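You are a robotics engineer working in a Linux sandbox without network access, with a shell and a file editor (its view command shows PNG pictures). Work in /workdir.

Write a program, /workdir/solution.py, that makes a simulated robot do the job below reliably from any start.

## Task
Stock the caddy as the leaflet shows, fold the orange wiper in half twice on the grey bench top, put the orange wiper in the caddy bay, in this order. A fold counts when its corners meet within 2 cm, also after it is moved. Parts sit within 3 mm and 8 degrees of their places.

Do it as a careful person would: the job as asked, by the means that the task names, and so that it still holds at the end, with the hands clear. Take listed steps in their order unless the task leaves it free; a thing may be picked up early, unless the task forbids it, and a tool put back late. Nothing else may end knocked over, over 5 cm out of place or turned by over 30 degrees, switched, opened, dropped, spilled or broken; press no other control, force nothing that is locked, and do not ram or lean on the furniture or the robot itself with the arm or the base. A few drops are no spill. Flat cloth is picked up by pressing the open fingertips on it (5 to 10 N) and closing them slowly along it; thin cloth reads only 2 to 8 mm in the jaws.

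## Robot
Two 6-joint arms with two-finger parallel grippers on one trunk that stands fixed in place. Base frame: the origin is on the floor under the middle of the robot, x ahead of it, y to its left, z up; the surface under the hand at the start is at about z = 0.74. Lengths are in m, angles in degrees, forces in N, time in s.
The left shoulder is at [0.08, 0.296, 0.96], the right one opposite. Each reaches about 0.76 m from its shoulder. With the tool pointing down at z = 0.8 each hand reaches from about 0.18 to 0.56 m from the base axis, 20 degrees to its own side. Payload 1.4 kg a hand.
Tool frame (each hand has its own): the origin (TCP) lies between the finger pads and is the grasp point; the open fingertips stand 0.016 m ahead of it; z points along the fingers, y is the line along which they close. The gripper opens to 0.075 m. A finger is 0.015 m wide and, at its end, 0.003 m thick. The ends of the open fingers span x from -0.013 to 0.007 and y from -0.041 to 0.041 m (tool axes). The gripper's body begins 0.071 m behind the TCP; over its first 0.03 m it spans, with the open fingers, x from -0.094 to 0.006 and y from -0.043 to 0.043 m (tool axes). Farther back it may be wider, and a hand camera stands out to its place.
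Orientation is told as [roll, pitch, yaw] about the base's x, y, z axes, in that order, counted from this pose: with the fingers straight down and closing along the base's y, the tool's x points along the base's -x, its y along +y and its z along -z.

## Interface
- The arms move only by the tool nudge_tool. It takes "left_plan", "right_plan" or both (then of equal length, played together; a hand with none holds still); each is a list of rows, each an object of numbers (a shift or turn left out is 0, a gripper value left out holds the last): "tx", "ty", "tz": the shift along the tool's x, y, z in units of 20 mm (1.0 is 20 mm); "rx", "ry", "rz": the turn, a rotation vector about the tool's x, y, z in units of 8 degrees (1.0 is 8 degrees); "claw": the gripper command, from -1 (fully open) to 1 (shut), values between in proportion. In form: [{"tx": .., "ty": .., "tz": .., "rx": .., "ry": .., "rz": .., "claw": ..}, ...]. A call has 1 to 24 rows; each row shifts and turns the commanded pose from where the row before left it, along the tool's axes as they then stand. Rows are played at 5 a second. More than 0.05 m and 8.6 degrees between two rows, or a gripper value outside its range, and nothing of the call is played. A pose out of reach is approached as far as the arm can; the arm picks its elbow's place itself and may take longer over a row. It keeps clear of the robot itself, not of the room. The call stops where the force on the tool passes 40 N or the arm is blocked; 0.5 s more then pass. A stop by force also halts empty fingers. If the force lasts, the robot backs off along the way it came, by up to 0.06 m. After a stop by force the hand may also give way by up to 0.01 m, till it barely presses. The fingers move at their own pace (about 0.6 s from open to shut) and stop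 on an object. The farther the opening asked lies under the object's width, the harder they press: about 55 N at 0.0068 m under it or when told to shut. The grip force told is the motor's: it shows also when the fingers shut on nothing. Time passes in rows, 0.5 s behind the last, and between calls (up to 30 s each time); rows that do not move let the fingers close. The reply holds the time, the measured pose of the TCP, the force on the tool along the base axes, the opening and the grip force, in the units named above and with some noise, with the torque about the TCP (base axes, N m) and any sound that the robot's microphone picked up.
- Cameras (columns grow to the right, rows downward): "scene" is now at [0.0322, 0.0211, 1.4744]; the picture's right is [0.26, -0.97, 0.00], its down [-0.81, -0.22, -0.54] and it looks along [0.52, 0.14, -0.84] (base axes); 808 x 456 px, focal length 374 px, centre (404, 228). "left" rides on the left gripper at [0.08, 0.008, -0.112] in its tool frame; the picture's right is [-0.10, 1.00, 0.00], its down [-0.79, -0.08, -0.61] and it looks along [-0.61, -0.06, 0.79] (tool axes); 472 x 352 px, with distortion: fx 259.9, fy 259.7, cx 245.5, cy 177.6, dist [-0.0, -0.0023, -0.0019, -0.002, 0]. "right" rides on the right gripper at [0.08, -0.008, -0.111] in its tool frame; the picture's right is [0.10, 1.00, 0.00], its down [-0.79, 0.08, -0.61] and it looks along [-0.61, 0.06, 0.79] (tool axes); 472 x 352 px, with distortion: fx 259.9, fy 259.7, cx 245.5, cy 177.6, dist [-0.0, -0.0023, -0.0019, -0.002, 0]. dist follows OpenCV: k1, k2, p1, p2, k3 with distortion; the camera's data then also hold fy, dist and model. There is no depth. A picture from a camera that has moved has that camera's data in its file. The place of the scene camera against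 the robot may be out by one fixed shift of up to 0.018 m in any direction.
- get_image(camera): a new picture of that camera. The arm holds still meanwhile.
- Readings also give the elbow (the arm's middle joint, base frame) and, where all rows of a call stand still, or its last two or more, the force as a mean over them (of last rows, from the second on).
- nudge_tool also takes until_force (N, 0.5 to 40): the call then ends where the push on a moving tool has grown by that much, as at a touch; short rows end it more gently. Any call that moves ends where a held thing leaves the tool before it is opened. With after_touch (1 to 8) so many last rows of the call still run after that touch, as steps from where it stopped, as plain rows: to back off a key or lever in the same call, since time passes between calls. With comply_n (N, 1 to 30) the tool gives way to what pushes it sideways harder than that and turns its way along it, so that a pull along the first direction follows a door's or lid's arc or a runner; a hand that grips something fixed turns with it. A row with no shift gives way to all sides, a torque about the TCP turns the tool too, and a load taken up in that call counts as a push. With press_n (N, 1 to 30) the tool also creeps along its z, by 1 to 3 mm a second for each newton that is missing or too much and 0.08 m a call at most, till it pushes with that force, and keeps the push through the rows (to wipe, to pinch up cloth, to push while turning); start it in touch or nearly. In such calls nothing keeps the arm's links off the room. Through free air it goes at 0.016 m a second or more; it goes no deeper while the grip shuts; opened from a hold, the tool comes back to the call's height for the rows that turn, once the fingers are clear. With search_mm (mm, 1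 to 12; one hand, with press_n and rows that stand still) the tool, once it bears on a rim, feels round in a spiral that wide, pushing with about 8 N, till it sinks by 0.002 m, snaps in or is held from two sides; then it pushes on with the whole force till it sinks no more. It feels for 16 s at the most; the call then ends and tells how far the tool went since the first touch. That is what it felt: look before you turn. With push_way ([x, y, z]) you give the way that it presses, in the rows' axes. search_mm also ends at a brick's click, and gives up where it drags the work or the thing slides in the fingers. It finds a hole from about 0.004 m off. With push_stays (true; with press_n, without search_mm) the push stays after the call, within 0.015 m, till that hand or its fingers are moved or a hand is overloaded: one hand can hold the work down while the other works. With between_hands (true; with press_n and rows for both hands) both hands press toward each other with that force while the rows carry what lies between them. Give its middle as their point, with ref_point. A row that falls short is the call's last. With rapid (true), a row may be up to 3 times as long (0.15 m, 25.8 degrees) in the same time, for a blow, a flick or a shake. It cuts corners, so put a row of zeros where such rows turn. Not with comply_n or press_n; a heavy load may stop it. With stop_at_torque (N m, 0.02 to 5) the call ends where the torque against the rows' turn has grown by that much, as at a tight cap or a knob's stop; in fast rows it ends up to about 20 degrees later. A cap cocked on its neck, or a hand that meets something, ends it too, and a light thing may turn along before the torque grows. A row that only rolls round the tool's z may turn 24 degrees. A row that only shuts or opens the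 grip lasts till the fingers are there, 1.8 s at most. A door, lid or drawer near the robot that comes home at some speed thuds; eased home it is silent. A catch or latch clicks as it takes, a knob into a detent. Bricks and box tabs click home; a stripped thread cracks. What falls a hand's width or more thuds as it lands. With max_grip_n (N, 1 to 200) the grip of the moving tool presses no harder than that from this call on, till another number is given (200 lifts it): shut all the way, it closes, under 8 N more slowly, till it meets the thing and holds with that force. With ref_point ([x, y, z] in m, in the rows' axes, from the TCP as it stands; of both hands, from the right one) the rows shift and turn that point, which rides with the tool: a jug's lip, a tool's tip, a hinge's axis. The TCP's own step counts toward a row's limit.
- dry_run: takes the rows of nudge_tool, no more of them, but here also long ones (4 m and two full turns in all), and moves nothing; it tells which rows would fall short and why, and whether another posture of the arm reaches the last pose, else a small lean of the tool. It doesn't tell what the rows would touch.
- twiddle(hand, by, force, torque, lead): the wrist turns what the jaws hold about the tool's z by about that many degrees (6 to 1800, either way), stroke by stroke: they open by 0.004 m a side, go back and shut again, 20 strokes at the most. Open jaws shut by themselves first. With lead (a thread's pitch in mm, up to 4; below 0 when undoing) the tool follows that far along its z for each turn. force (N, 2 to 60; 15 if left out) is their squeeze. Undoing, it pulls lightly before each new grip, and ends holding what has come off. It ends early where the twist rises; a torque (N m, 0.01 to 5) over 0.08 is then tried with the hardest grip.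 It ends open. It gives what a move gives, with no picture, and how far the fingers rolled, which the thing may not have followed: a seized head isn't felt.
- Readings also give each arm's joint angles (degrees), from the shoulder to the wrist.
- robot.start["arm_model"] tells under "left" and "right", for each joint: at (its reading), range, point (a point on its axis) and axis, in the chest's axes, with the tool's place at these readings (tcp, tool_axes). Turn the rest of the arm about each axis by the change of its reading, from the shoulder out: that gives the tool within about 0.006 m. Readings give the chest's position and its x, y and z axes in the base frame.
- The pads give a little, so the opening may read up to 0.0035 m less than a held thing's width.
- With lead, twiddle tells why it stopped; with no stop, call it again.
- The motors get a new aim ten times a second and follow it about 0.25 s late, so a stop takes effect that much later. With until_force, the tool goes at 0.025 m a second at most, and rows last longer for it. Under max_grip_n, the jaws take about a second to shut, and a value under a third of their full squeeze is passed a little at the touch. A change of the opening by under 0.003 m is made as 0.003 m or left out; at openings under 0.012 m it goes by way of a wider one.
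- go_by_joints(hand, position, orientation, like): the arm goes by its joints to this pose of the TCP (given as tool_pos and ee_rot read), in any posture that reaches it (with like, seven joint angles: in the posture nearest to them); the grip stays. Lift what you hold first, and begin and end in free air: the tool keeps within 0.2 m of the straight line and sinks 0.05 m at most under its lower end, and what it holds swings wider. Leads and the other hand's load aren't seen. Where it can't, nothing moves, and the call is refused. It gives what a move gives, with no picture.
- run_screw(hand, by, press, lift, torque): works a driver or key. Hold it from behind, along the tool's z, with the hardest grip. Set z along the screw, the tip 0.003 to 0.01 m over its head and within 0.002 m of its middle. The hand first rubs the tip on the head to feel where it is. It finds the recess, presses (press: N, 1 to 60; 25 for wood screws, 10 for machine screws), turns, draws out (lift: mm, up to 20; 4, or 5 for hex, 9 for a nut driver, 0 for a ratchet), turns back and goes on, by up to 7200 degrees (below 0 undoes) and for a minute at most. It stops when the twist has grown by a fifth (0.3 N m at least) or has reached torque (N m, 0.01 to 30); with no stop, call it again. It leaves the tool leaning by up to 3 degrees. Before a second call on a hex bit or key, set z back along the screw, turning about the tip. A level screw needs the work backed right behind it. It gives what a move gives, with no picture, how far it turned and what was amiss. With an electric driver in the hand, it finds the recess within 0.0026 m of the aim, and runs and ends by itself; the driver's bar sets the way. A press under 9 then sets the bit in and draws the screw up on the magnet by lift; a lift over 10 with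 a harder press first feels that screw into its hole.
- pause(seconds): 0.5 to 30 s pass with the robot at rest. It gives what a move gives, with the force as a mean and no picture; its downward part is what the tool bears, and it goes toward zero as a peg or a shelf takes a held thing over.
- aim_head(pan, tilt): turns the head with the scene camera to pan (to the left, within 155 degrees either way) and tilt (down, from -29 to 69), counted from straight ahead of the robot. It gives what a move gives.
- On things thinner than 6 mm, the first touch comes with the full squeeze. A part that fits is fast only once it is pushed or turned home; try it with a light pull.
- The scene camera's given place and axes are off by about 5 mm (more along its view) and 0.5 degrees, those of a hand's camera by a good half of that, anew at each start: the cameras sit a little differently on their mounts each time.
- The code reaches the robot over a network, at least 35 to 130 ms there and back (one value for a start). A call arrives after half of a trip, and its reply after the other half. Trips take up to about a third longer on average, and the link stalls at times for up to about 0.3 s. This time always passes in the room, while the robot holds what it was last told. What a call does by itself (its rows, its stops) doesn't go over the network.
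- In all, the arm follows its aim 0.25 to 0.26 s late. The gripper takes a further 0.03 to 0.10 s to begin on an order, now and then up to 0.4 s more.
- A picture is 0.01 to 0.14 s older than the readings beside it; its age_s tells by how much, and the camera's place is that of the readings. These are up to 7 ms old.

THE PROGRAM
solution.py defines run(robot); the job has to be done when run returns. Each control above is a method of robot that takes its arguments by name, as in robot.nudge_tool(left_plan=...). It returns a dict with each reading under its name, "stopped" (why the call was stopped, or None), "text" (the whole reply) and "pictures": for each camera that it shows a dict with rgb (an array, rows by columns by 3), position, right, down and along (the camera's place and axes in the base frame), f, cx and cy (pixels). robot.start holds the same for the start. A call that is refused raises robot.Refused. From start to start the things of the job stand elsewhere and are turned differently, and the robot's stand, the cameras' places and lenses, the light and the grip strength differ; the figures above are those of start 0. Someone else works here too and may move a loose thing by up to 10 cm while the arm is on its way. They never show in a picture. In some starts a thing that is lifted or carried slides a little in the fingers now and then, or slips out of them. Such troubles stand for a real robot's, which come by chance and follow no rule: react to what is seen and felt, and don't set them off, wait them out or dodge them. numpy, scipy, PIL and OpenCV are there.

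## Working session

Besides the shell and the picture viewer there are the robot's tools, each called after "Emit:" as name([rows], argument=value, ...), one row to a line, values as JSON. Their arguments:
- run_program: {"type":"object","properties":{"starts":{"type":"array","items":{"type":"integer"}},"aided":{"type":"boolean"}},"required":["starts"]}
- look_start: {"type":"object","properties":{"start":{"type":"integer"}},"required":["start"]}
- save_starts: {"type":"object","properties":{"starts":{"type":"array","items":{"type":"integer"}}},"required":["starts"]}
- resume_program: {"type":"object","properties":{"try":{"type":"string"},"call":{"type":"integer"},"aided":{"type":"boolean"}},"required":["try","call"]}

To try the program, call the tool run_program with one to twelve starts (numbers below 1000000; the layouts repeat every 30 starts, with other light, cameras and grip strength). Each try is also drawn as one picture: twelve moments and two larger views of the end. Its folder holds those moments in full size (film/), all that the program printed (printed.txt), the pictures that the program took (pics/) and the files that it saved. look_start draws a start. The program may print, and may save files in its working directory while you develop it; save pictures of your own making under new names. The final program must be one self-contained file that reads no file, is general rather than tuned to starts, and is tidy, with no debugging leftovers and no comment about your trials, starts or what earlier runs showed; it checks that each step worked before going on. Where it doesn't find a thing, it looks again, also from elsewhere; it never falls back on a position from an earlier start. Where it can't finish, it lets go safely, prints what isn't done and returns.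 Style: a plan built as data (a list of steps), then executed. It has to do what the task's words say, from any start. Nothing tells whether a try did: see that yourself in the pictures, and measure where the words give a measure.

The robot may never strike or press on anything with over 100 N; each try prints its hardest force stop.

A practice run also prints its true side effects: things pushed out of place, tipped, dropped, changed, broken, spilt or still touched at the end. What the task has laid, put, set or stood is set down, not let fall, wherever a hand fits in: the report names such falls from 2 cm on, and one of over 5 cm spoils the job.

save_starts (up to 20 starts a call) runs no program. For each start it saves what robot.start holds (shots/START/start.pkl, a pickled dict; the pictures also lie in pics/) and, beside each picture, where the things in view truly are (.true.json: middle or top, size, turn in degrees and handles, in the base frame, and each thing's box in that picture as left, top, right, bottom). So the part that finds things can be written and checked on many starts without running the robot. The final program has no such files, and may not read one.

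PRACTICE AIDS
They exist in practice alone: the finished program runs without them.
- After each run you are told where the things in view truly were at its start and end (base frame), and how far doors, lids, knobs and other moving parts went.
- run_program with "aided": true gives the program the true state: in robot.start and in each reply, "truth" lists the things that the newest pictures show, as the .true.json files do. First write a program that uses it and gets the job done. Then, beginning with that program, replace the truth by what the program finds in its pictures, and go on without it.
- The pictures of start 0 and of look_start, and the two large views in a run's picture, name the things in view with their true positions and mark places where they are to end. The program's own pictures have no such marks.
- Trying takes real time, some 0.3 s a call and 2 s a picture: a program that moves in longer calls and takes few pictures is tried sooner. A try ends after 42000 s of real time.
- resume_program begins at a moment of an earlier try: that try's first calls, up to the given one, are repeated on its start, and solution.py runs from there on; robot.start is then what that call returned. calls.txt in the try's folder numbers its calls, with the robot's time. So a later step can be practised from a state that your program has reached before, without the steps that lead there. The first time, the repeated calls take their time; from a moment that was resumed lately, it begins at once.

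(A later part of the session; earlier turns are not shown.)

View /workdir/view/v.png

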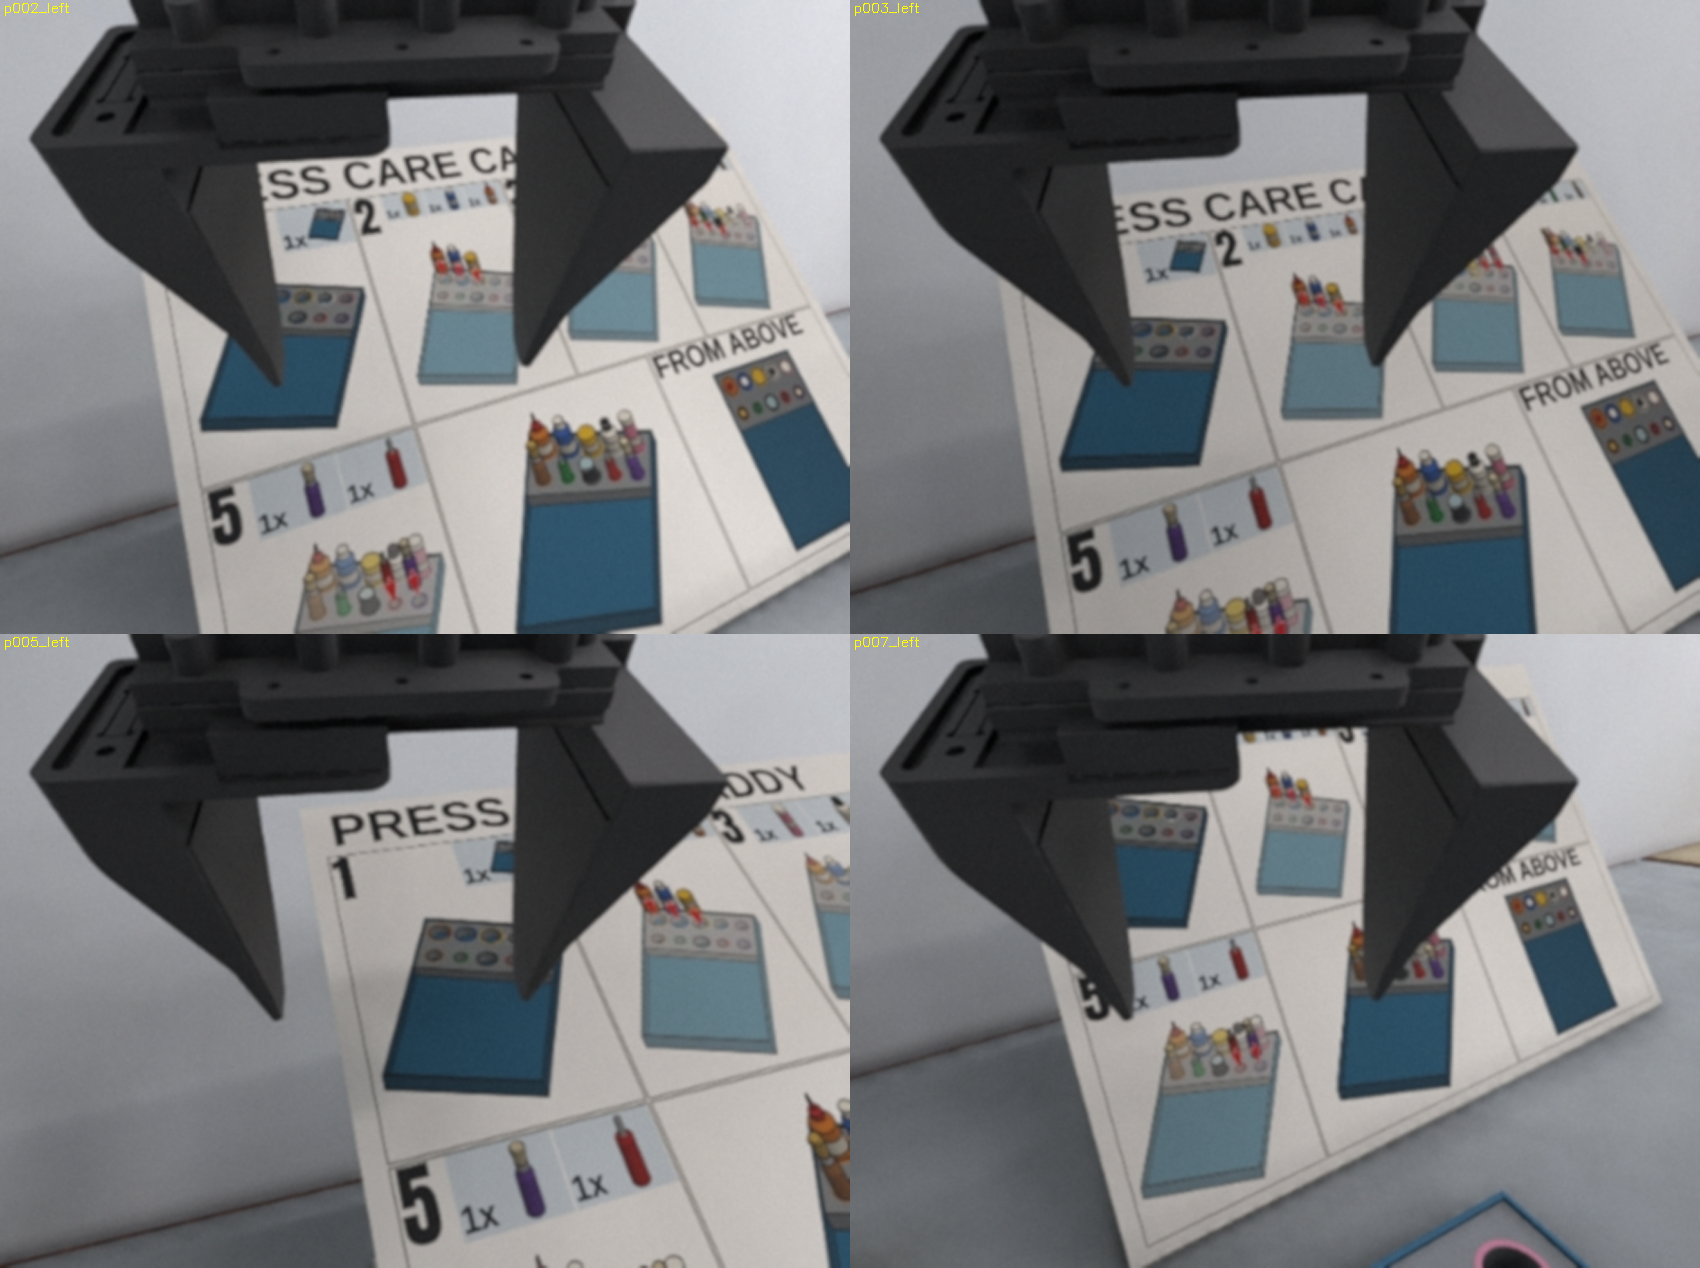

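```bash
cd /workdir; python3 dev/mont.py 2 1.7 runs/005_start0/p00[89]*.pkl runs/005_start0/p01[02]*.pkl
```

```text
(no output)
```

View /workdir/view/v.png

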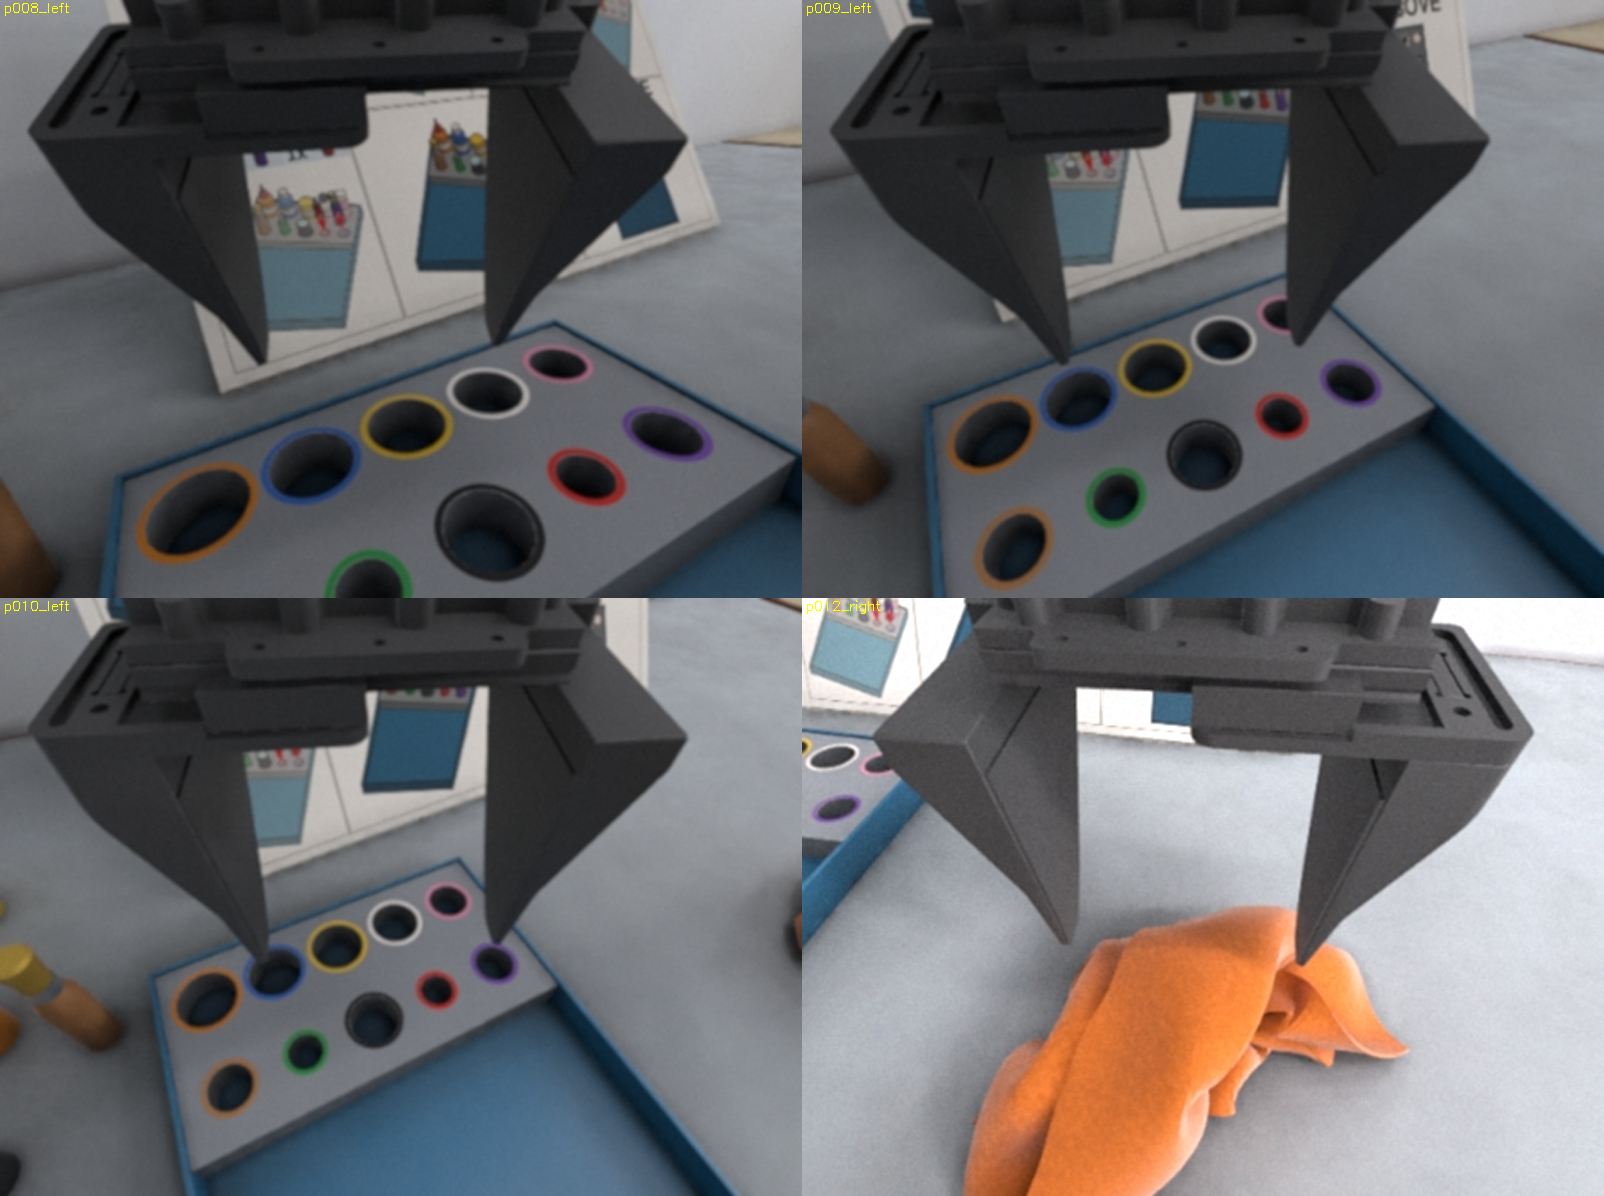

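```bash
cd /workdir; cat > dev/geo0.py <<'EOF'
import pickle,cv2,numpy as np
from scipy.optimize import least_squares
from scipy.spatial.transform import Rotation as Rot
from scipy.ndimage import map_coordinates
def un(u,v,ox,oy): return [471-((u-ox+.5)/1.7-.5),351-((v-oy+.5)/1.7-.5)]
lab={8:([(198,513),(311,466),(407,427),(488,393),(558,363),None,(368,590),(490,532),(587,477),(668,433)],0,0,[(119,476),(556,320)]),
9:([(993,434),(1079,399),(1155,368),(1224,340),(1282,313),(1014,547),(1116,497),(1205,455),(1282,416),(1351,382)],802,0,[(924,406),None]),
10:([(207,999),(274,971),(337,947),(394,923),(448,900),(230,1089),(305,1052),(374,1019),(437,990),(494,964)],0,598,[(151,974),(460,857)])}
P={k:pickle.load(open(f'runs/005_start0/p{k:03d}_left.pkl','rb'))['pic'] for k in lab}
def proj(p,d,X):
    R=Rot.from_rotvec(d[3:]).as_matrix()@np.stack([p['right'],p['down'],p['along']],1)
    c=(X-p['position']-d[:3])@R
    x=c[:,:2]/c[:,2:]
    k1,k2,p1,p2,k3=p['dist']; r2=(x**2).sum(1,keepdims=True); a,b=x[:,:1],x[:,1:]
    x=x*(1+k1*r2+k2*r2*r2)+np.hstack([2*p1*a*b+p2*(r2+2*a*a),p1*(r2+2*b*b)+2*p2*a*b])
    return x*[p['f'],p['fy']]+[p['cx'],p['cy']]
def res(v):
    S=np.c_[v[:20].reshape(10,2),np.full(10,0.764)]; r=[]
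    C=np.array([[0.598,0.255,0.764],[0.598,0.055,0.764]])
    for i,(k,(pts,ox,oy,cs)) in enumerate(lab.items()):
        d=v[20+6*i:26+6*i]
        for X,q in zip(np.r_[S,C],pts+cs):
            if q: r+=list(proj(P[k],d,X[None])[0]-un(*q,ox,oy))
    r+=list((S[:5,0]-S[:5,0].mean())*3000)+list((S[5:,0]-S[5:,0].mean())*3000)
    return r
v=np.r_[np.array([[0.575 if i<5 else 0.525,0.155+0.036*(2-i%5)] for i in range(10)]).ravel(),np.zeros(18)]
s=least_squares(res,v); print(np.sqrt(np.mean(s.fun**2)))
print(np.round((s.x[:20].reshape(10,2)-[0.448,0.155])*1000,1))
for i,k in enumerate(lab):
    d=s.x[20+6*i:26+6*i]; print(k,np.round(d[:3]*1000,1),np.round(np.degrees(d[3:]),2))
ims=[]
for i,k in enumerate(lab):
    xs,ys=np.meshgrid(np.arange(0.61,0.48,-0.00025),np.arange(0.265,0.045,-0.00025),indexing='ij')
    uv=proj(P[k],s.x[20+6*i:26+6*i],np.c_[xs.ravel(),ys.ravel(),np.full(xs.size,0.764)]).reshape(*xs.shape,2).astype('f')
    ims.append(cv2.remap(P[k]['rgb'],uv[...,0],uv[...,1],cv2.INTER_CUBIC))
cv2.imwrite('view/v.png',np.vstack(ims[:2])[...,::-1])
EOF
python3 dev/geo0.py
```

```text
0.4855966199428338
[[120.3  74.9]
 [120.4  37.7]
 [120.3   0.6]
 [120.4 -36.3]
 [120.6 -72.8]
 [ 71.6  74.5]
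 [ 71.9  36.9]
 [ 71.3   0.2]
 [ 71.6 -36.7]
 [ 71.6 -73.3]]
8 [2.2 8.3 2.9] [ 3.5   0.06 -4.44]
9 [5.1 8.8 4.6] [ 1.85  0.91 -5.54]
10 [ 0.7  6.3 -0.2] [ 1.7   1.89 -5.  ]
```

View /workdir/view/v.png

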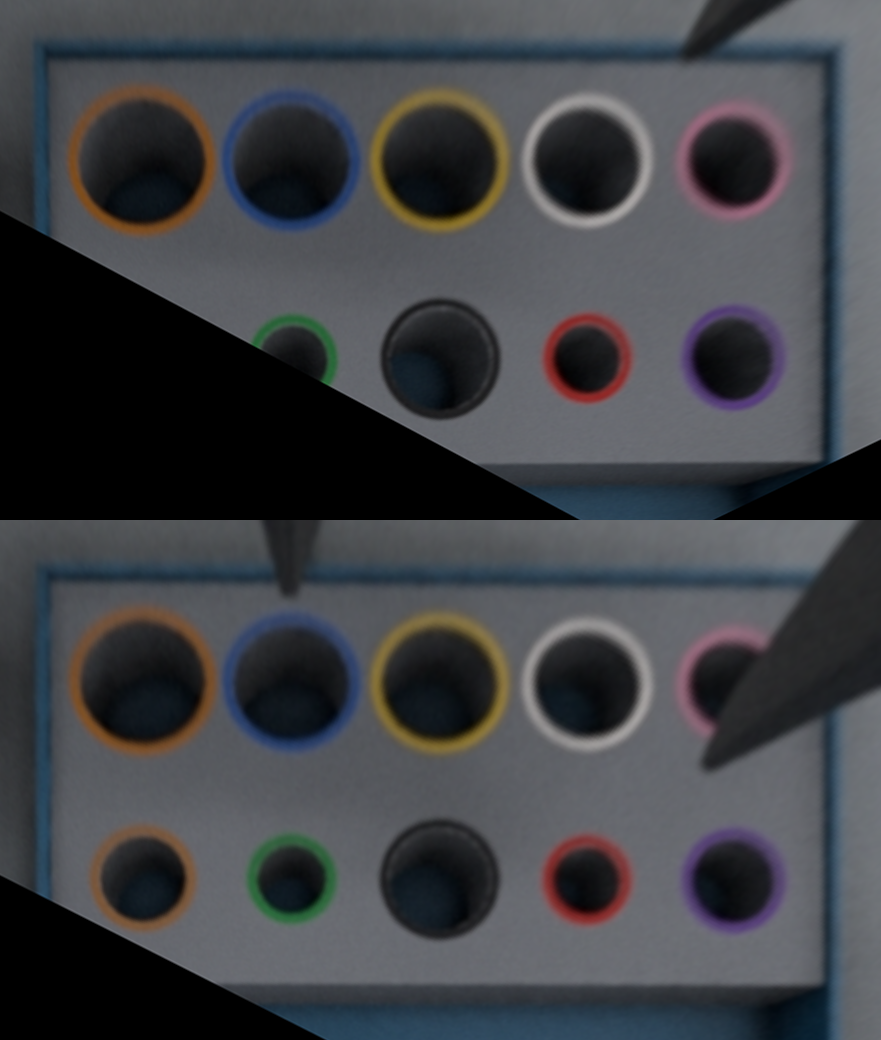

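```bash
cd /workdir
sed -i 's/^        print(f"{time.time()-s.t0:.0f}",\(.*\))$/        print(f"{time.time()-s.t0:.0f}",\1,file=open("log.txt","a"))/' dev/explore.py
cat > dev/e2.py <<'EOF'
def run(robot):
    b=Bot(robot)
    cad=np.array([t for t in robot.start['truth'] if t['name']=='care caddy'][0]['centre'])
    deck=cad+[0.096,0,0.012]
    rng=np.random.default_rng(1)
    park={'left':([0.2,0.32,0.98],tool_rot(0,0)),'right':([0.22,-0.36,0.98],tool_rot(-10,0))}
    for h in park: b.go(h,park[h])
    b.last=robot.aim_head(pan=10,tilt=52)
    b.pic('scene')
    for h in SIDE:
        n=0
        while n<30:
            base=np.array([0.06,0.3*SIDE[h]]); rad=np.degrees(np.arctan2(*(deck[:2]-base)[::-1]))
            R=tool_rot(rad+rng.uniform(-50,50),rng.uniform(-5,45),rng.uniform(-20,20))
            look=R@np.array([-0.40+rng.uniform(-.12,.12),rng.uniform(-.2,.2),0.92]); look/=np.linalg.norm(look)
            p=deck-look*rng.uniform(0.14,0.36)-R@[0.08,0,-0.112]
            q,m=solve_arm(h,p,R)
            if m<0.012 or not ((q>LIMITS[:,0]+4)&(q<LIMITS[:,1]-4)).all(): continue
            cam=p+R@[0.08,0,-0.112]
            low=0.865 if max(p[1],cam[1])>cad[1]+0.04 else 0.84
            if p[2]<low or cam[2]<0.875 or p[0]>cad[0]+0.12 or (p-0.3*R[:,2])[1]>cad[1]+0.3: continue
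            b.go(h,(p,R)); b.pic(h); n+=1
        b.go(h,park[h])
    # look at the left hand from the side and the front
    b.go('left',([0.40,0.12,0.90],tool_rot(0,0)))
    for p,y,t in [([0.38,-0.10,0.93],90,45),([0.38,-0.16,0.97],90,50),([0.46,-0.08,0.93],105,45)]:
        b.go('right',(p,tool_rot(y,t))); b.pic('right','_hand')
    b.pic('scene')
    b.go('right',([0.38,-0.16,0.97],tool_rot(90,50)))
    b.go('left',([0.38,0.16,0.90],tool_rot(-90,0))); b.pic('right','_hand')
    b.go('left',([0.38,0.16,0.90],tool_rot(-90,0)),claw=0.3); b.pic('right','_hand'); b.pic('left','_hand')
    b.go('left',([0.38,0.16,0.90],tool_rot(-90,0)),claw=1); b.pic('right','_hand'); b.pic('left','_hand')
EOF
(sed '/^if __name__/,$d' dev/kin.py; cat dev/explore.py dev/e2.py) > solution.py
```

```text
(no output)
```

Emit:
run_program(starts=[0,30,22], aided=true)

```text
start 0: the program ran to its end; ended at 136 s after 143 calls; force stops 0; side effects: none; picture: runs/006_start0/film.png
truly, at the start (base frame, m): spirit bottle middle [0.304, 0.44, 0.778], turned 89.0 degrees; grease pot middle [0.709, 0.355, 0.764], turned -65.0 degrees; polish bottle middle [0.298, 0.344, 0.774], turned 88.0 degrees; swab tube middle [0.407, 0.429, 0.78], turned 78.0 degrees; brass brush middle [0.587, 0.288, 0.781], turned -69.0 degrees; go gauge middle [0.465, 0.403, 0.773], turned -94.0 degrees; loupe middle [0.537, 0.34, 0.761], turned -34.0 degrees; no-go gauge middle [0.393, 0.343, 0.773], turned -64.0 degrees; bristle brush middle [0.352, 0.333, 0.781], turned -68.0 degrees; orange wiper middle [0.424, -0.151, 0.764], its own corners [[0.425, -0.152, 0.741], [0.429, -0.251, 0.747], [0.478, -0.137, 0.753], [0.371, -0.069, 0.741]], 18% lying open; grey bench top top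 [0.598, -0.06, 0.74], turned -90.0 degrees; caddy bay top [0.398, 0.155, 0.744], turned -90.0 degrees; care caddy middle [0.448, 0.155, 0.752], turned -90.0 degrees
truly, at the end (base frame, m): oil bottle middle [0.612, 0.344, 0.784], turned -157.0 degrees; spirit bottle middle [0.304, 0.44, 0.778], turned 89.0 degrees; grease pot middle [0.709, 0.355, 0.764], turned -65.0 degrees; polish bottle middle [0.298, 0.344, 0.774], turned 88.0 degrees; swab tube middle [0.407, 0.429, 0.78], turned 78.0 degrees; brass brush middle [0.587, 0.288, 0.781], turned -69.0 degrees; go gauge middle [0.465, 0.403, 0.773], turned -94.0 degrees; loupe middle [0.537, 0.34, 0.761], turned -34.0 degrees; no-go gauge middle [0.393, 0.343, 0.773], turned -64.0 degrees; bristle brush middle [0.352, 0.333, 0.781], turned -68.0 degrees; orange wiper middle [0.424, -0.151, 0.764], its own corners [[0.425, -0.152, 0.741], [0.429, -0.251, 0.747], [0.478, -0.137, 0.753], [0.371, -0.069, 0.741]], 18% lying open; grey bench top top [0.598, -0.06, 0.74], turned -90.0 degrees; caddy bay top [0.398, 0.155, 0.744], turned -90.0 degrees; care caddy middle [0.448, 0.155, 0.752], turned -90.0 degrees; leaflet middle [0.758, 0.01, 0.873], turned -88.0 degrees

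start 30: the program ran to its end; ended at 137 s after 143 calls; force stops 0; side effects: none; picture: runs/006_start30/film.png
truly, at the start (base frame, m): oil bottle middle [0.612, 0.344, 0.784], turned -157.0 degrees; spirit bottle middle [0.304, 0.44, 0.778], turned 89.0 degrees; grease pot middle [0.709, 0.355, 0.764], turned -65.0 degrees; polish bottle middle [0.298, 0.344, 0.774], turned 88.0 degrees; swab tube middle [0.407, 0.429, 0.78], turned 78.0 degrees; brass brush middle [0.587, 0.288, 0.781], turned -69.0 degrees; go gauge middle [0.465, 0.403, 0.773], turned -94.0 degrees; loupe middle [0.537, 0.34, 0.761], turned -34.0 degrees; no-go gauge middle [0.393, 0.343, 0.773], turned -64.0 degrees; bristle brush middle [0.352, 0.333, 0.781], turned -68.0 degrees; orange wiper middle [0.424, -0.151, 0.764], its own corners [[0.425, -0.152, 0.741], [0.429, -0.251, 0.747], [0.478, -0.137, 0.753], [0.371, -0.069, 0.741]], 18% lying open; grey bench top top [0.598, -0.06, 0.74], turned -90.0 degrees; caddy bay top [0.398, 0.155, 0.744], turned -90.0 degrees; care caddy middle [0.448, 0.155, 0.752], turned -90.0 degrees
truly, at the end (base frame, m): oil bottle middle [0.612, 0.344, 0.784], turned -157.0 degrees; spirit bottle middle [0.304, 0.44, 0.778], turned 89.0 degrees; grease pot middle [0.709, 0.355, 0.764], turned -65.0 degrees; polish bottle middle [0.298, 0.344, 0.774], turned 88.0 degrees; swab tube middle [0.407, 0.429, 0.78], turned 78.0 degrees; brass brush middle [0.587, 0.288, 0.781], turned -69.0 degrees; go gauge middle [0.465, 0.403, 0.773], turned -94.0 degrees; loupe middle [0.537, 0.34, 0.761], turned -34.0 degrees; no-go gauge middle [0.393, 0.343, 0.773], turned -64.0 degrees; bristle brush middle [0.352, 0.333, 0.781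], turned -68.0 degrees; orange wiper middle [0.424, -0.151, 0.764], its own corners [[0.425, -0.152, 0.741], [0.429, -0.251, 0.747], [0.478, -0.137, 0.753], [0.371, -0.069, 0.741]], 18% lying open; grey bench top top [0.598, -0.06, 0.74], turned -90.0 degrees; caddy bay top [0.398, 0.155, 0.744], turned -90.0 degrees; care caddy middle [0.448, 0.155, 0.752], turned -90.0 degrees; leaflet middle [0.758, 0.01, 0.873], turned -88.0 degrees

start 22: the program ran to its end; ended at 149 s after 143 calls; force stops 0; side effects: none; picture: runs/006_start22/film.png
truly, at the start (base frame, m): oil bottle middle [0.51, 0.236, 0.784], turned -8.0 degrees; spirit bottle middle [0.483, 0.383, 0.778], turned -88.0 degrees; grease pot middle [0.6, 0.145, 0.764], turned -93.0 degrees; polish bottle middle [0.619, 0.246, 0.774], turned 14.0 degrees; swab tube middle [0.284, 0.372, 0.78], turned 147.0 degrees; brass brush middle [0.437, 0.232, 0.781], turned -111.0 degrees; go gauge middle [0.317, 0.189, 0.773], turned -103.0 degrees; loupe middle [0.303, 0.226, 0.761], turned 92.0 degrees; no-go gauge middle [0.312, 0.273, 0.773], turned -71.0 degrees; bristle brush middle [0.441, 0.19, 0.781], turned -72.0 degrees; orange wiper middle [0.458, -0.279, 0.765], its own corners [[0.468, -0.284, 0.741], [0.403, -0.355, 0.741], [0.501, -0.26, 0.76], [0.473, -0.17, 0.741]], 19% lying open; grey bench top top [0.548, -0.16, 0.74], turned -90.0 degrees; caddy bay top [0.348, 0.055, 0.744], turned -90.0 degrees; care caddy middle [0.398, 0.055, 0.752], turned -90.0 degrees
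truly, at the end (base frame, m): oil bottle middle [0.51, 0.236, 0.784], turned -8.0 degrees; spirit bottle middle [0.483, 0.383, 0.778], turned -88.0 degrees; grease pot middle [0.6, 0.145, 0.764], turned -93.0 degrees; polish bottle middle [0.619, 0.246, 0.774], turned 14.0 degrees; swab tube middle [0.284, 0.372, 0.78], turned 147.0 degrees; brass brush middle [0.437, 0.232, 0.781], turned -111.0 degrees; go gauge middle [0.317, 0.189, 0.773], turned -103.0 degrees; loupe middle [0.303, 0.226, 0.761], turned 92.0 degrees; no-go gauge middle [0.312, 0.273, 0.773], turned -71.0 degrees; bristle brush middle [0.441, 0.19, 0.781], turned -72.0 degrees; orange wiper middle [0.458, -0.279, 0.765], its own corners [[0.468, -0.284, 0.741], [0.403, -0.355, 0.741], [0.501, -0.26, 0.76], [0.473, -0.17, 0.741]], 19% lying open; grey bench top top [0.548, -0.16, 0.74], turned -90.0 degrees; caddy bay top [0.348, 0.055, 0.744], turned -90.0 degrees; care caddy middle [0.398, 0.055, 0.752], turned -90.0 degrees; leaflet middle [0.761, 0.057, 0.873], turned -91.0 degrees
```

```bash
cd /workdir; ls runs; tail -n 8 runs/*start30/log.txt
```

```text
002_start1
004_start0
005_start0
006_start0
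006_start22
006_start30
100 123.3 left [0.3979, 0.1189, 0.9047] [-0.2, -0.4, -0.2] [-2.1, 0.0, 0.5] 0.075 [25.4, 34.8, 0.0, 76.2, 68.6, 90.0, 25.2] None
102 127.1 right [0.3806, -0.1041, 0.9309] [0.3, -44.3, 89.2] [0.7, 0.1, 0.1] 0.075 [19.2, 11.6, 0.0, 107.8, 42.6, 48.9, -63.2] None
104 128.2 right [0.3829, -0.1572, 0.9638] [1.1, -49.9, 89.7] [-0.1, 0.1, -0.1] 0.075 [7.7, 10.8, 0.0, 102.4, 59.1, 40.6, -79.0] None
105 129.5 right [0.4584, -0.0799, 0.9395] [-1.7, -45.6, 106.0] [-1.3, -0.6, -0.2] 0.075 [17.8, 37.7, 0.0, 67.8, 70.2, 44.5, -85.7] None
107 130.9 right [0.3851, -0.1562, 0.9692] [0.2, -48.9, 90.2] [0.7, -1.3, 0.2] 0.075 [8.3, 10.5, 0.0, 101.2, 59.4, 41.7, -78.0] None
108 134.1 left [0.3808, 0.161, 0.8958] [-1.0, 0.3, -89.5] [-0.3, -0.4, 0.1] 0.075 [29.6, 24.6, 0.0, 93.9, 62.5, 89.8, -59.9] None
110 135.5 left [0.3805, 0.1589, 0.9001] [-0.1, 0.1, -90.3] [1.1, -0.6, 0.1] 0.0262 [30.0, 23.6, 0.0, 94.3, 62.2, 90.0, -60.2] None
111 137.0 left [0.379, 0.1604, 0.9005] [0.0, 0.1, -90.2] [0.7, -0.3, 0.5] 0.0 [29.9, 23.1, 0.0, 94.9, 62.0, 90.0, -60.2] None
```

```bash
cd /workdir; python3 dev/mont.py 3 1.2 runs/006_start0/p06[123567]*hand.pkl runs/006_start0/p06[89]*hand.pkl
```

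```text
(no output)
```

View /workdir/view/v.png

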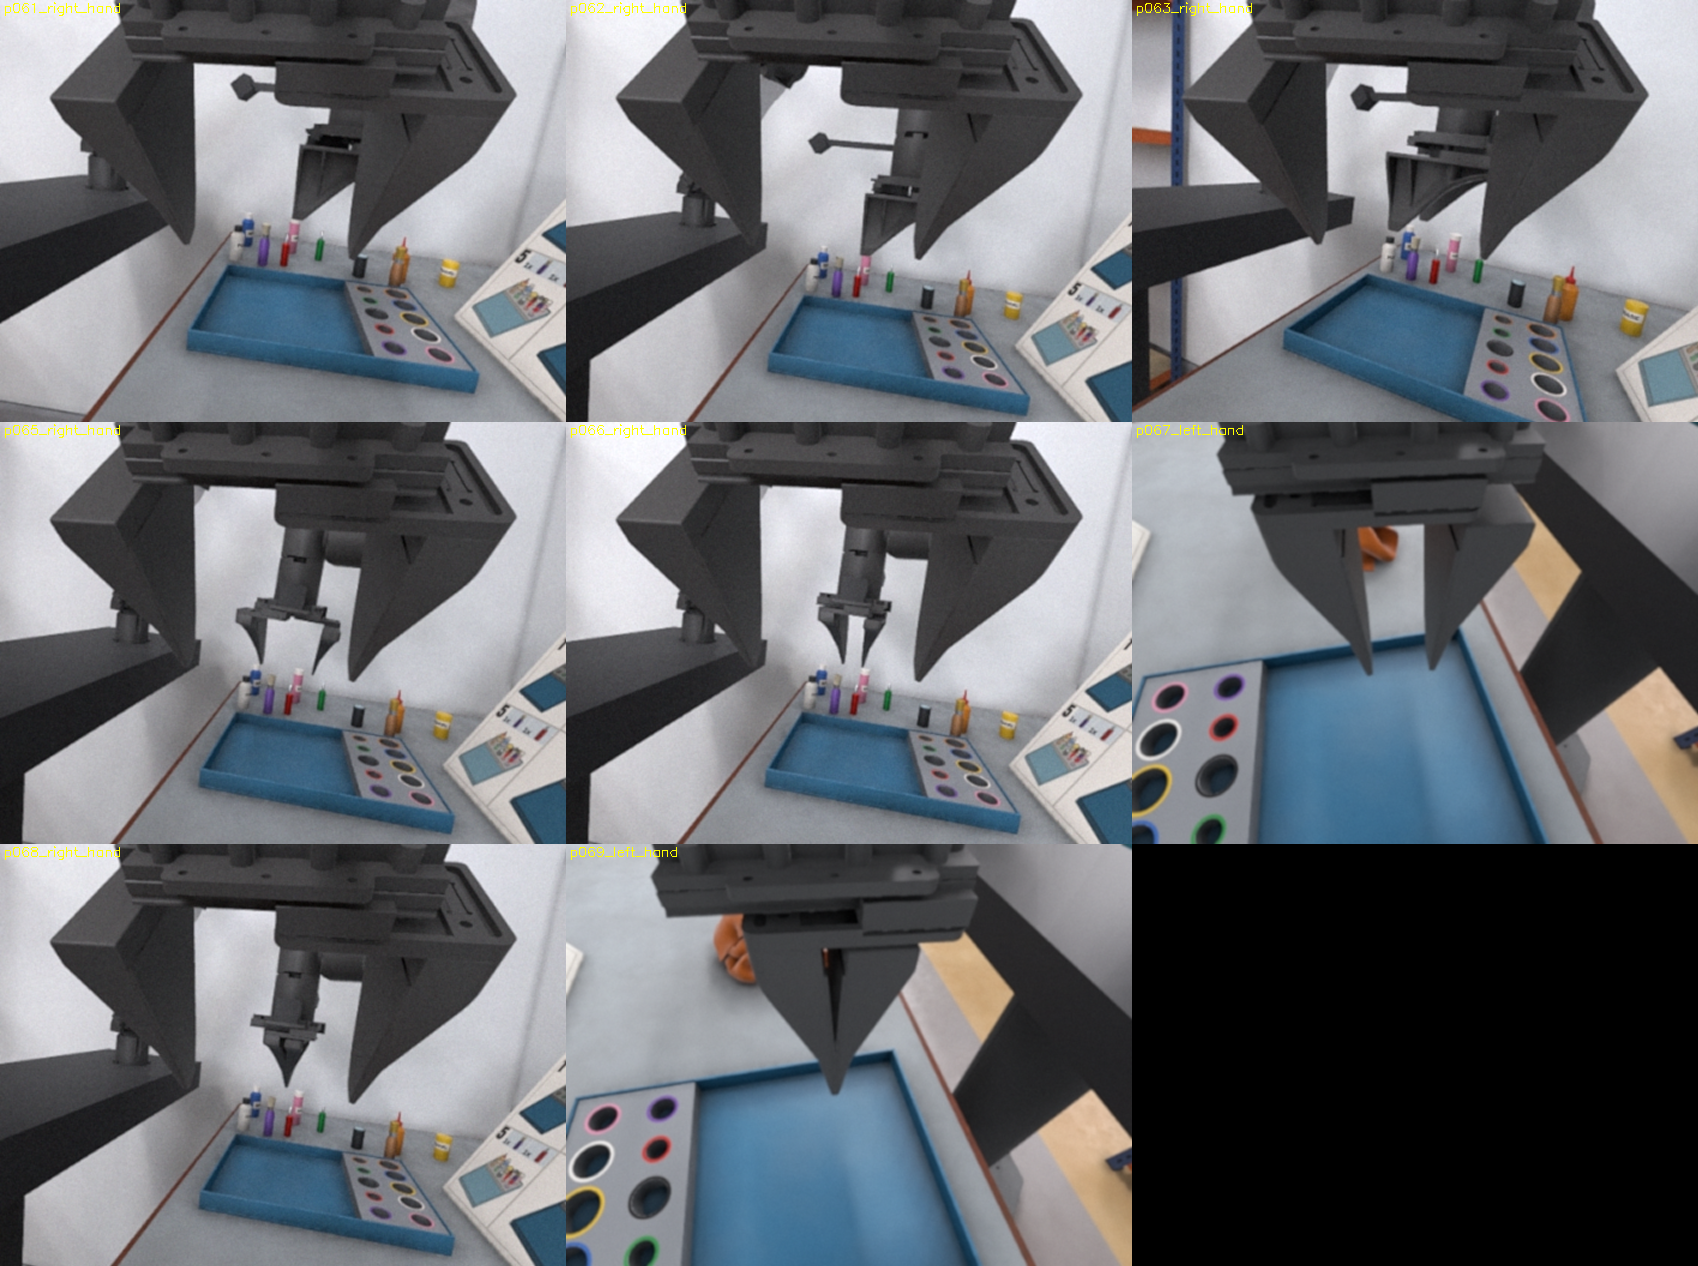

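```bash
cd /workdir; python3 -c "
import pickle,numpy as np
from dev.kin import *
for s in range(0,30,3):
    d=pickle.load(open(f'shots/{s}/start.pkl','rb')); P=d['pictures']
    p=P['left']; R=rot_of(d['left_ee_rot'])
    print(s,P['scene']['f'],P['scene']['rgb'].shape,P['scene']['position'],'dist' in P['scene'],p['rgb'].shape,p['f'],p['cx'],p['cy'],p['dist'],np.round(R.T@(p['position']-d['left_tool_pos']),4),np.round(R.T@p['along'],3),np.round(R.T@p['right'],3))
"
cat > dev/trk.py <<'EOF'
import numpy as np, cv2, pickle
from scipy.optimize import least_squares
from scipy.spatial.transform import Rotation as Rot
class View:
    def __init__(s,pic):
        s.K=np.array([[pic['f'],0,pic['cx']],[0,pic.get('fy',pic['f']),pic['cy']],[0,0,1.]])
        s.rgb=pic['rgb'].astype(np.float32)
        if 'dist' in pic: s.rgb=cv2.undistort(s.rgb,s.K,np.asarray(pic['dist'],float))
        s.pos=np.array(pic['position'],float)
        s.R=Rot.from_matrix(np.stack([pic['right'],pic['down'],pic['along']],1)).as_matrix()
    def project(s,X,pose=None):
        pos,R=pose or (s.pos,s.R)
        c=(np.asarray(X)-pos)@R
        return c[...,:2]/np.maximum(c[...,2:],1e-3)*s.K[[0,1],[0,1]]+s.K[:2,2]
    def sample(s,uv,img=None):
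        img=s.rgb if img is None else img
        f=uv.reshape(-1,uv.shape[-2],2).astype(np.float32)
        o=cv2.remap(img,f,None,cv2.INTER_LINEAR,borderMode=cv2.BORDER_CONSTANT,borderValue=0)
        return o.reshape(uv.shape[:-1]+img.shape[2:])
SOCK=np.array([[0.121 if i<5 else 0.072,0.037*(2-i%5),0.764] for i in range(10)])
RING=np.array([.0170,.0158,.0158,.0146,.0127,.0118,.0098,.0137,.0098,.0118])
COL=np.array([[215,120,40],[45,85,190],[215,175,30],[230,230,230],[225,125,165],[175,120,70],[35,150,60],[30,30,30],[205,45,45],[115,60,175]],float)
def chroma(c):
    c=np.log(c+20); return c-c.mean(-1,keepdims=True)
USE=[0,1,2,4,5,6,8,9]
def ring_points(cad,sock=SOCK,ring=RING,n=28):
    a=np.arange(n)*2*np.pi/n; d=np.c_[np.cos(a),np.sin(a),0*a]
    idx=np.repeat(USE,n); D=np.tile(d,(len(USE),1))
    return idx,sock[idx]+[cad[0],cad[1],0]+D*ring[idx,None],D
def moved(pose,d,pivot):
    Q=Rot.from_rotvec(d[3:6]).as_matrix(); return pivot+Q@(pose[0]-pivot)+d[:3],Q@pose[1]
def ridge(v,pose,idx,X,D,L):
    c=v.project(X,pose); T=np.c_[-D[:,1],D[:,0],0*D[:,0]]
    t=v.project(X+T*1e-4,pose)-c; n=np.c_[t[:,1],-t[:,0]]; n/=np.linalg.norm(n,axis=1,keepdims=True)
    w=np.abs(((v.project(X+D*.0014,pose)-c)*n).sum(1))
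    ts=np.arange(-L,L+.01,.5); u=COL[idx]-COL[idx].mean(1,keepdims=True); u/=np.linalg.norm(u,axis=1,keepdims=True)
    f=lambda o:(v.sample(c[:,None]+(ts+o[:,None])[...,None]*n[:,None])*u[:,None]).sum(-1)
    mid=(f(-w/2)+f(0*w)+f(w/2))/3; a,b=f(-w-1.8),f(w+1.8)
    sc=mid-(a+b)/2
    k=np.clip(sc.argmax(1),1,len(ts)-2); r=np.arange(len(k))
    y0,y1,y2=sc[r,k-1],sc[r,k],sc[r,k+1]
    off=ts[k]+.5*np.clip((y0-y2)/np.minimum(2*(y0-2*y1+y2),-1e-6),-1,1)
    ok=(y1>5)&(np.abs(a-b)[r,k]<y1*.9)&(y1>=y0)&(y1>=y2)
    return c+off[:,None]*n,n,ok
def coarse(v,pose,cad,rng=45):
    idx,X,D=ring_points(cad,n=16)
    ch=chroma(cv2.GaussianBlur(v.rgb,(0,0),1.0)); ch=cv2.GaussianBlur(ch,(0,0),1.)-cv2.GaussianBlur(ch,(0,0),4.)
    u=chroma(COL); u/=np.linalg.norm(u,axis=1,keepdims=True)+1e-9
    pad=200; F={i:np.pad(np.clip(ch@u[i].astype('f'),-.03,.08),pad) for i in USE}
    best=(-1,)
    mid=X.mean(0); ax=(mid-pose[0]); dist=np.linalg.norm(ax); ax/=dist
    for a in np.radians(np.arange(-9,10,3)):
      for z in (-.04,0,.04):
        p=moved(pose,np.r_[ax*dist*z,ax*a],pose[0]); c=np.round(v.project(X,p)).astype(int)+pad
        S=np.zeros((2*rng+1,)*2,'f')
        for i,(x,y) in zip(idx,c):
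            q=F[i][max(y-rng,0):y+rng+1,max(x-rng,0):x+rng+1]
            if q.shape==S.shape: S+=q
        k=np.unravel_index(S.argmax(),S.shape)
        if S[k]>best[0]: best=(S[k],p,c-pad+[k[1]-rng,k[0]-rng])
    _,p,uv=best
    s=least_squares(lambda d:np.r_[(v.project(X,moved(p,d,p[0]))-uv).ravel(),d[:3]/.002],np.zeros(6))
    return moved(p,s.x,p[0])
def track(v,pose,cad,Ls=(5,4,3,2,1.5)):
    idx,X,D=ring_points(cad); p0=pose; d=np.zeros(6); piv=pose[0]
    for L in Ls:
        q,n,ok=ridge(v,moved(p0,d,piv),idx,X,D,L)
        s=least_squares(lambda d:np.r_[((v.project(X[ok],moved(p0,d,piv))-q[ok])*n[ok]).sum(1),d[:3]/.05,d[3:]/.2],d,loss='cauchy',f_scale=L/4)
        d=s.x
    r=s.fun[:-6]; good=np.flatnonzero(ok)[np.abs(r)<.7]
    return moved(p0,d,piv),dict(idx=idx[good],D=D[good],q=q[good],n=n[good],rms=np.sqrt(np.mean(r[np.abs(r)<.7]**2)),nok=ok.sum())
if __name__=='__main__':
    import glob,sys,time
    from mont import mont
    out=[]
    for run,cad in [('006_start0',(.448,.155)),('006_start30',(.448,.155)),('006_start22',(.398,.055))]:
        ims=[]
        for f in sorted(glob.glob(f'/workdir/runs/{run}/p0*t.pkl')):
            d=pickle.load(open(f,'rb')); v=View(d['pic'])
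            pose,info=track(v,coarse(v,(v.pos,v.R),cad),cad)
            out.append(dict(run=run,cad=cad,f=f,hand=d['cam'],read=d['read'],given=(v.pos,v.R),pose=pose,K=v.K,**info))
            im=cv2.resize(v.rgb[...,::-1].astype('uint8'),None,fx=1,fy=1)
            for q in info['q']: im[int(round(q[1]))%352,int(round(q[0]))%472]=(0,255,255)
            ims.append(im[::-1,::-1].copy())
        print(run,[(len(o['q']),round(float(o['rms']),2)) for o in out[-60:]])
        if run=='006_start22': mont(ims[::7],'/workdir/view/v.png',3,1.0)
    pickle.dump(out,open('/workdir/dev/cal.pkl','wb'))
EOF
cd dev; time python3 trk.py
```

```text
0 373.7 (456, 808, 3) [0.0322 0.0211 1.4744] False (352, 472, 3) 259.9 245.5 177.6 [-0.     -0.0023 -0.0019 -0.002   0.    ] [ 0.0803  0.0083 -0.1108] [-0.609 -0.062  0.791] [-0.099  0.995  0.001]
3 315.9 (456, 808, 3) [0.0366 0.007  1.4763] False (352, 472, 3) 259.9 245.5 177.6 [-0.     -0.0023 -0.0019 -0.002   0.    ] [ 0.0801  0.0076 -0.1108] [-0.609 -0.061  0.791] [-0.099  0.995  0.   ]
6 326.5 (456, 808, 3) [0.0325 0.0137 1.4729] False (352, 472, 3) 259.9 245.5 177.6 [-0.     -0.0023 -0.0019 -0.002   0.    ] [ 0.0801  0.0081 -0.111 ] [-0.609 -0.059  0.791] [-0.097  0.995 -0.001]
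9 300.0 (456, 808, 3) [0.0324 0.02   1.4743] False (352, 472, 3) 259.9 245.5 177.6 [-0.     -0.0023 -0.0019 -0.002   0.    ] [ 0.08    0.0075 -0.1113] [-0.609 -0.06   0.791] [-0.098  0.995 -0.001]
12 355.5 (456, 808, 3) [0.0326 0.0156 1.4735] False (352, 472, 3) 259.9 245.5 177.6 [-0.     -0.0023 -0.0019 -0.002   0.    ] [ 0.0801  0.0083 -0.1111] [-0.61  -0.058  0.79 ] [-0.096  0.995 -0.001]
15 284.3 (456, 808, 3) [0.0258 0.0178 1.4679] False (352, 472, 3) 259.9 245.5 177.6 [-0.     -0.0023 -0.0019 -0.002   0.    ] [ 0.0801  0.0075 -0.111 ] [-0.608 -0.059  0.791] [-0.099  0.995 -0.001]
18 362.4 (456, 808, 3) [0.0339 0.0166 1.475 ] False (352, 472, 3) 259.9 245.5 177.6 [-0.     -0.0023 -0.0019 -0.002   0.    ] [ 0.0796  0.008  -0.1114] [-0.609 -0.061  0.791] [-0.098  0.995  0.001]
21 303.4 (456, 808, 3) [0.0418 0.0098 1.4824] False (352, 472, 3) 259.9 245.5 177.6 [-0.     -0.0023 -0.0019 -0.002   0.    ] [ 0.0802  0.0083 -0.1112] [-0.608 -0.059  0.792] [-0.098  0.995 -0.001]
24 337.6 (456, 808, 3) [ 0.0332 -0.0101  1.4732] False (352, 472, 3) 259.9 245.5 177.6 [-0.     -0.0023 -0.0019 -0.002   0.    ] [ 0.0806  0.008  -0.1108] [-0.609 -0.06   0.791] [-0.098  0.995  0.   ]
27 280.3 (456, 808, 3) [0.0396 0.013  1.4804] False (352, 472, 3) 259.9 245.5 177.6 [-0.     -0.0023 -0.0019 -0.002   0.    ] [ 0.0797  0.0073 -0.1112] [-0.609 -0.06   0.791] [-0.097  0.995  0.001]
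006_start0 [(204, 0.18), (219, 0.33), (198, 0.33), (204, 0.31), (221, 0.24), (206, 0.32), (185, 0.14), (216, 0.21), (209, 0.31), (202, 0.16), (222, 0.26), (223, 0.24), (210, 0.34), (222, 0.22), (222, 0.33), (158, 0.34), (222, 0.25), (221, 0.24), (211, 0.31), (222, 0.22), (219, 0.29), (207, 0.36), (222, 0.33), (219, 0.3), (206, 0.2), (223, 0.18), (194, 0.28), (214, 0.32), (210, 0.29), (207, 0.32), (215, 0.22), (215, 0.23), (173, 0.25), (215, 0.21), (220, 0.17), (214, 0.21), (218, 0.21), (208, 0.26), (155, 0.25), (203, 0.27), (200, 0.2), (163, 0.25), (220, 0.21), (217, 0.22), (212, 0.23), (209, 0.24), (215, 0.21), (209, 0.27), (210, 0.23), (214, 0.25), (215, 0.21), (220, 0.19), (212, 0.19), (219, 0.21), (206, 0.14), (184, 0.24), (217, 0.21), (210, 0.26), (210, 0.27), (203, 0.23)]
006_start30 [(205, 0.09), (219, 0.09), (219, 0.15), (220, 0.12), (221, 0.07), (219, 0.14), (188, 0.14), (221, 0.14), (216, 0.11), (202, 0.12), (221, 0.08), (220, 0.08), (222, 0.15), (222, 0.12), (223, 0.1), (202, 0.2), (222, 0.11), (219, 0.11), (213, 0.11), (223, 0.13), (220, 0.11), (213, 0.11), (223, 0.11), (221, 0.09), (204, 0.11), (223, 0.11), (220, 0.14), (221, 0.11), (212, 0.09), (210, 0.12), (209, 0.17), (216, 0.16), (181, 0.22), (212, 0.18), (220, 0.11), (213, 0.16), (212, 0.16), (200, 0.18), (180, 0.21), (203, 0.2), (203, 0.15), (172, 0.23), (215, 0.14), (217, 0.15), (209, 0.2), (214, 0.2), (214, 0.15), (206, 0.19), (212, 0.19), (216, 0.19), (212, 0.19), (216, 0.15), (215, 0.14), (220, 0.14), (215, 0.12), (183, 0.22), (212, 0.14), (210, 0.21), (211, 0.21), (213, 0.18)]
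006_start22 [(209, 0.09), (218, 0.11), (219, 0.18), (217, 0.15), (222, 0.1), (207, 0.16), (183, 0.12), (214, 0.16), (219, 0.12), (222, 0.09), (219, 0.15), (222, 0.08), (222, 0.17), (223, 0.13), (221, 0.11), (210, 0.21), (222, 0.11), (221, 0.09), (216, 0.14), (223, 0.13), (221, 0.12), (218, 0.13), (222, 0.13), (221, 0.12), (214, 0.11), (223, 0.12), (204, 0.17), (218, 0.15), (222, 0.1), (222, 0.1), (211, 0.17), (223, 0.13), (219, 0.14), (206, 0.13), (210, 0.16), (222, 0.1), (183, 0.21), (223, 0.12), (216, 0.14), (222, 0.1), (202, 0.09), (213, 0.15), (215, 0.14), (215, 0.16), (188, 0.2), (222, 0.1), (196, 0.18), (221, 0.09), (205, 0.22), (222, 0.17), (223, 0.15), (186, 0.14), (219, 0.13), (198, 0.1), (186, 0.21), (222, 0.12), (219, 0.12), (208, 0.18), (223, 0.2), (204, 0.17)]
real	0m7.618s
user	0m6.948s
sys	0m1.057s
```

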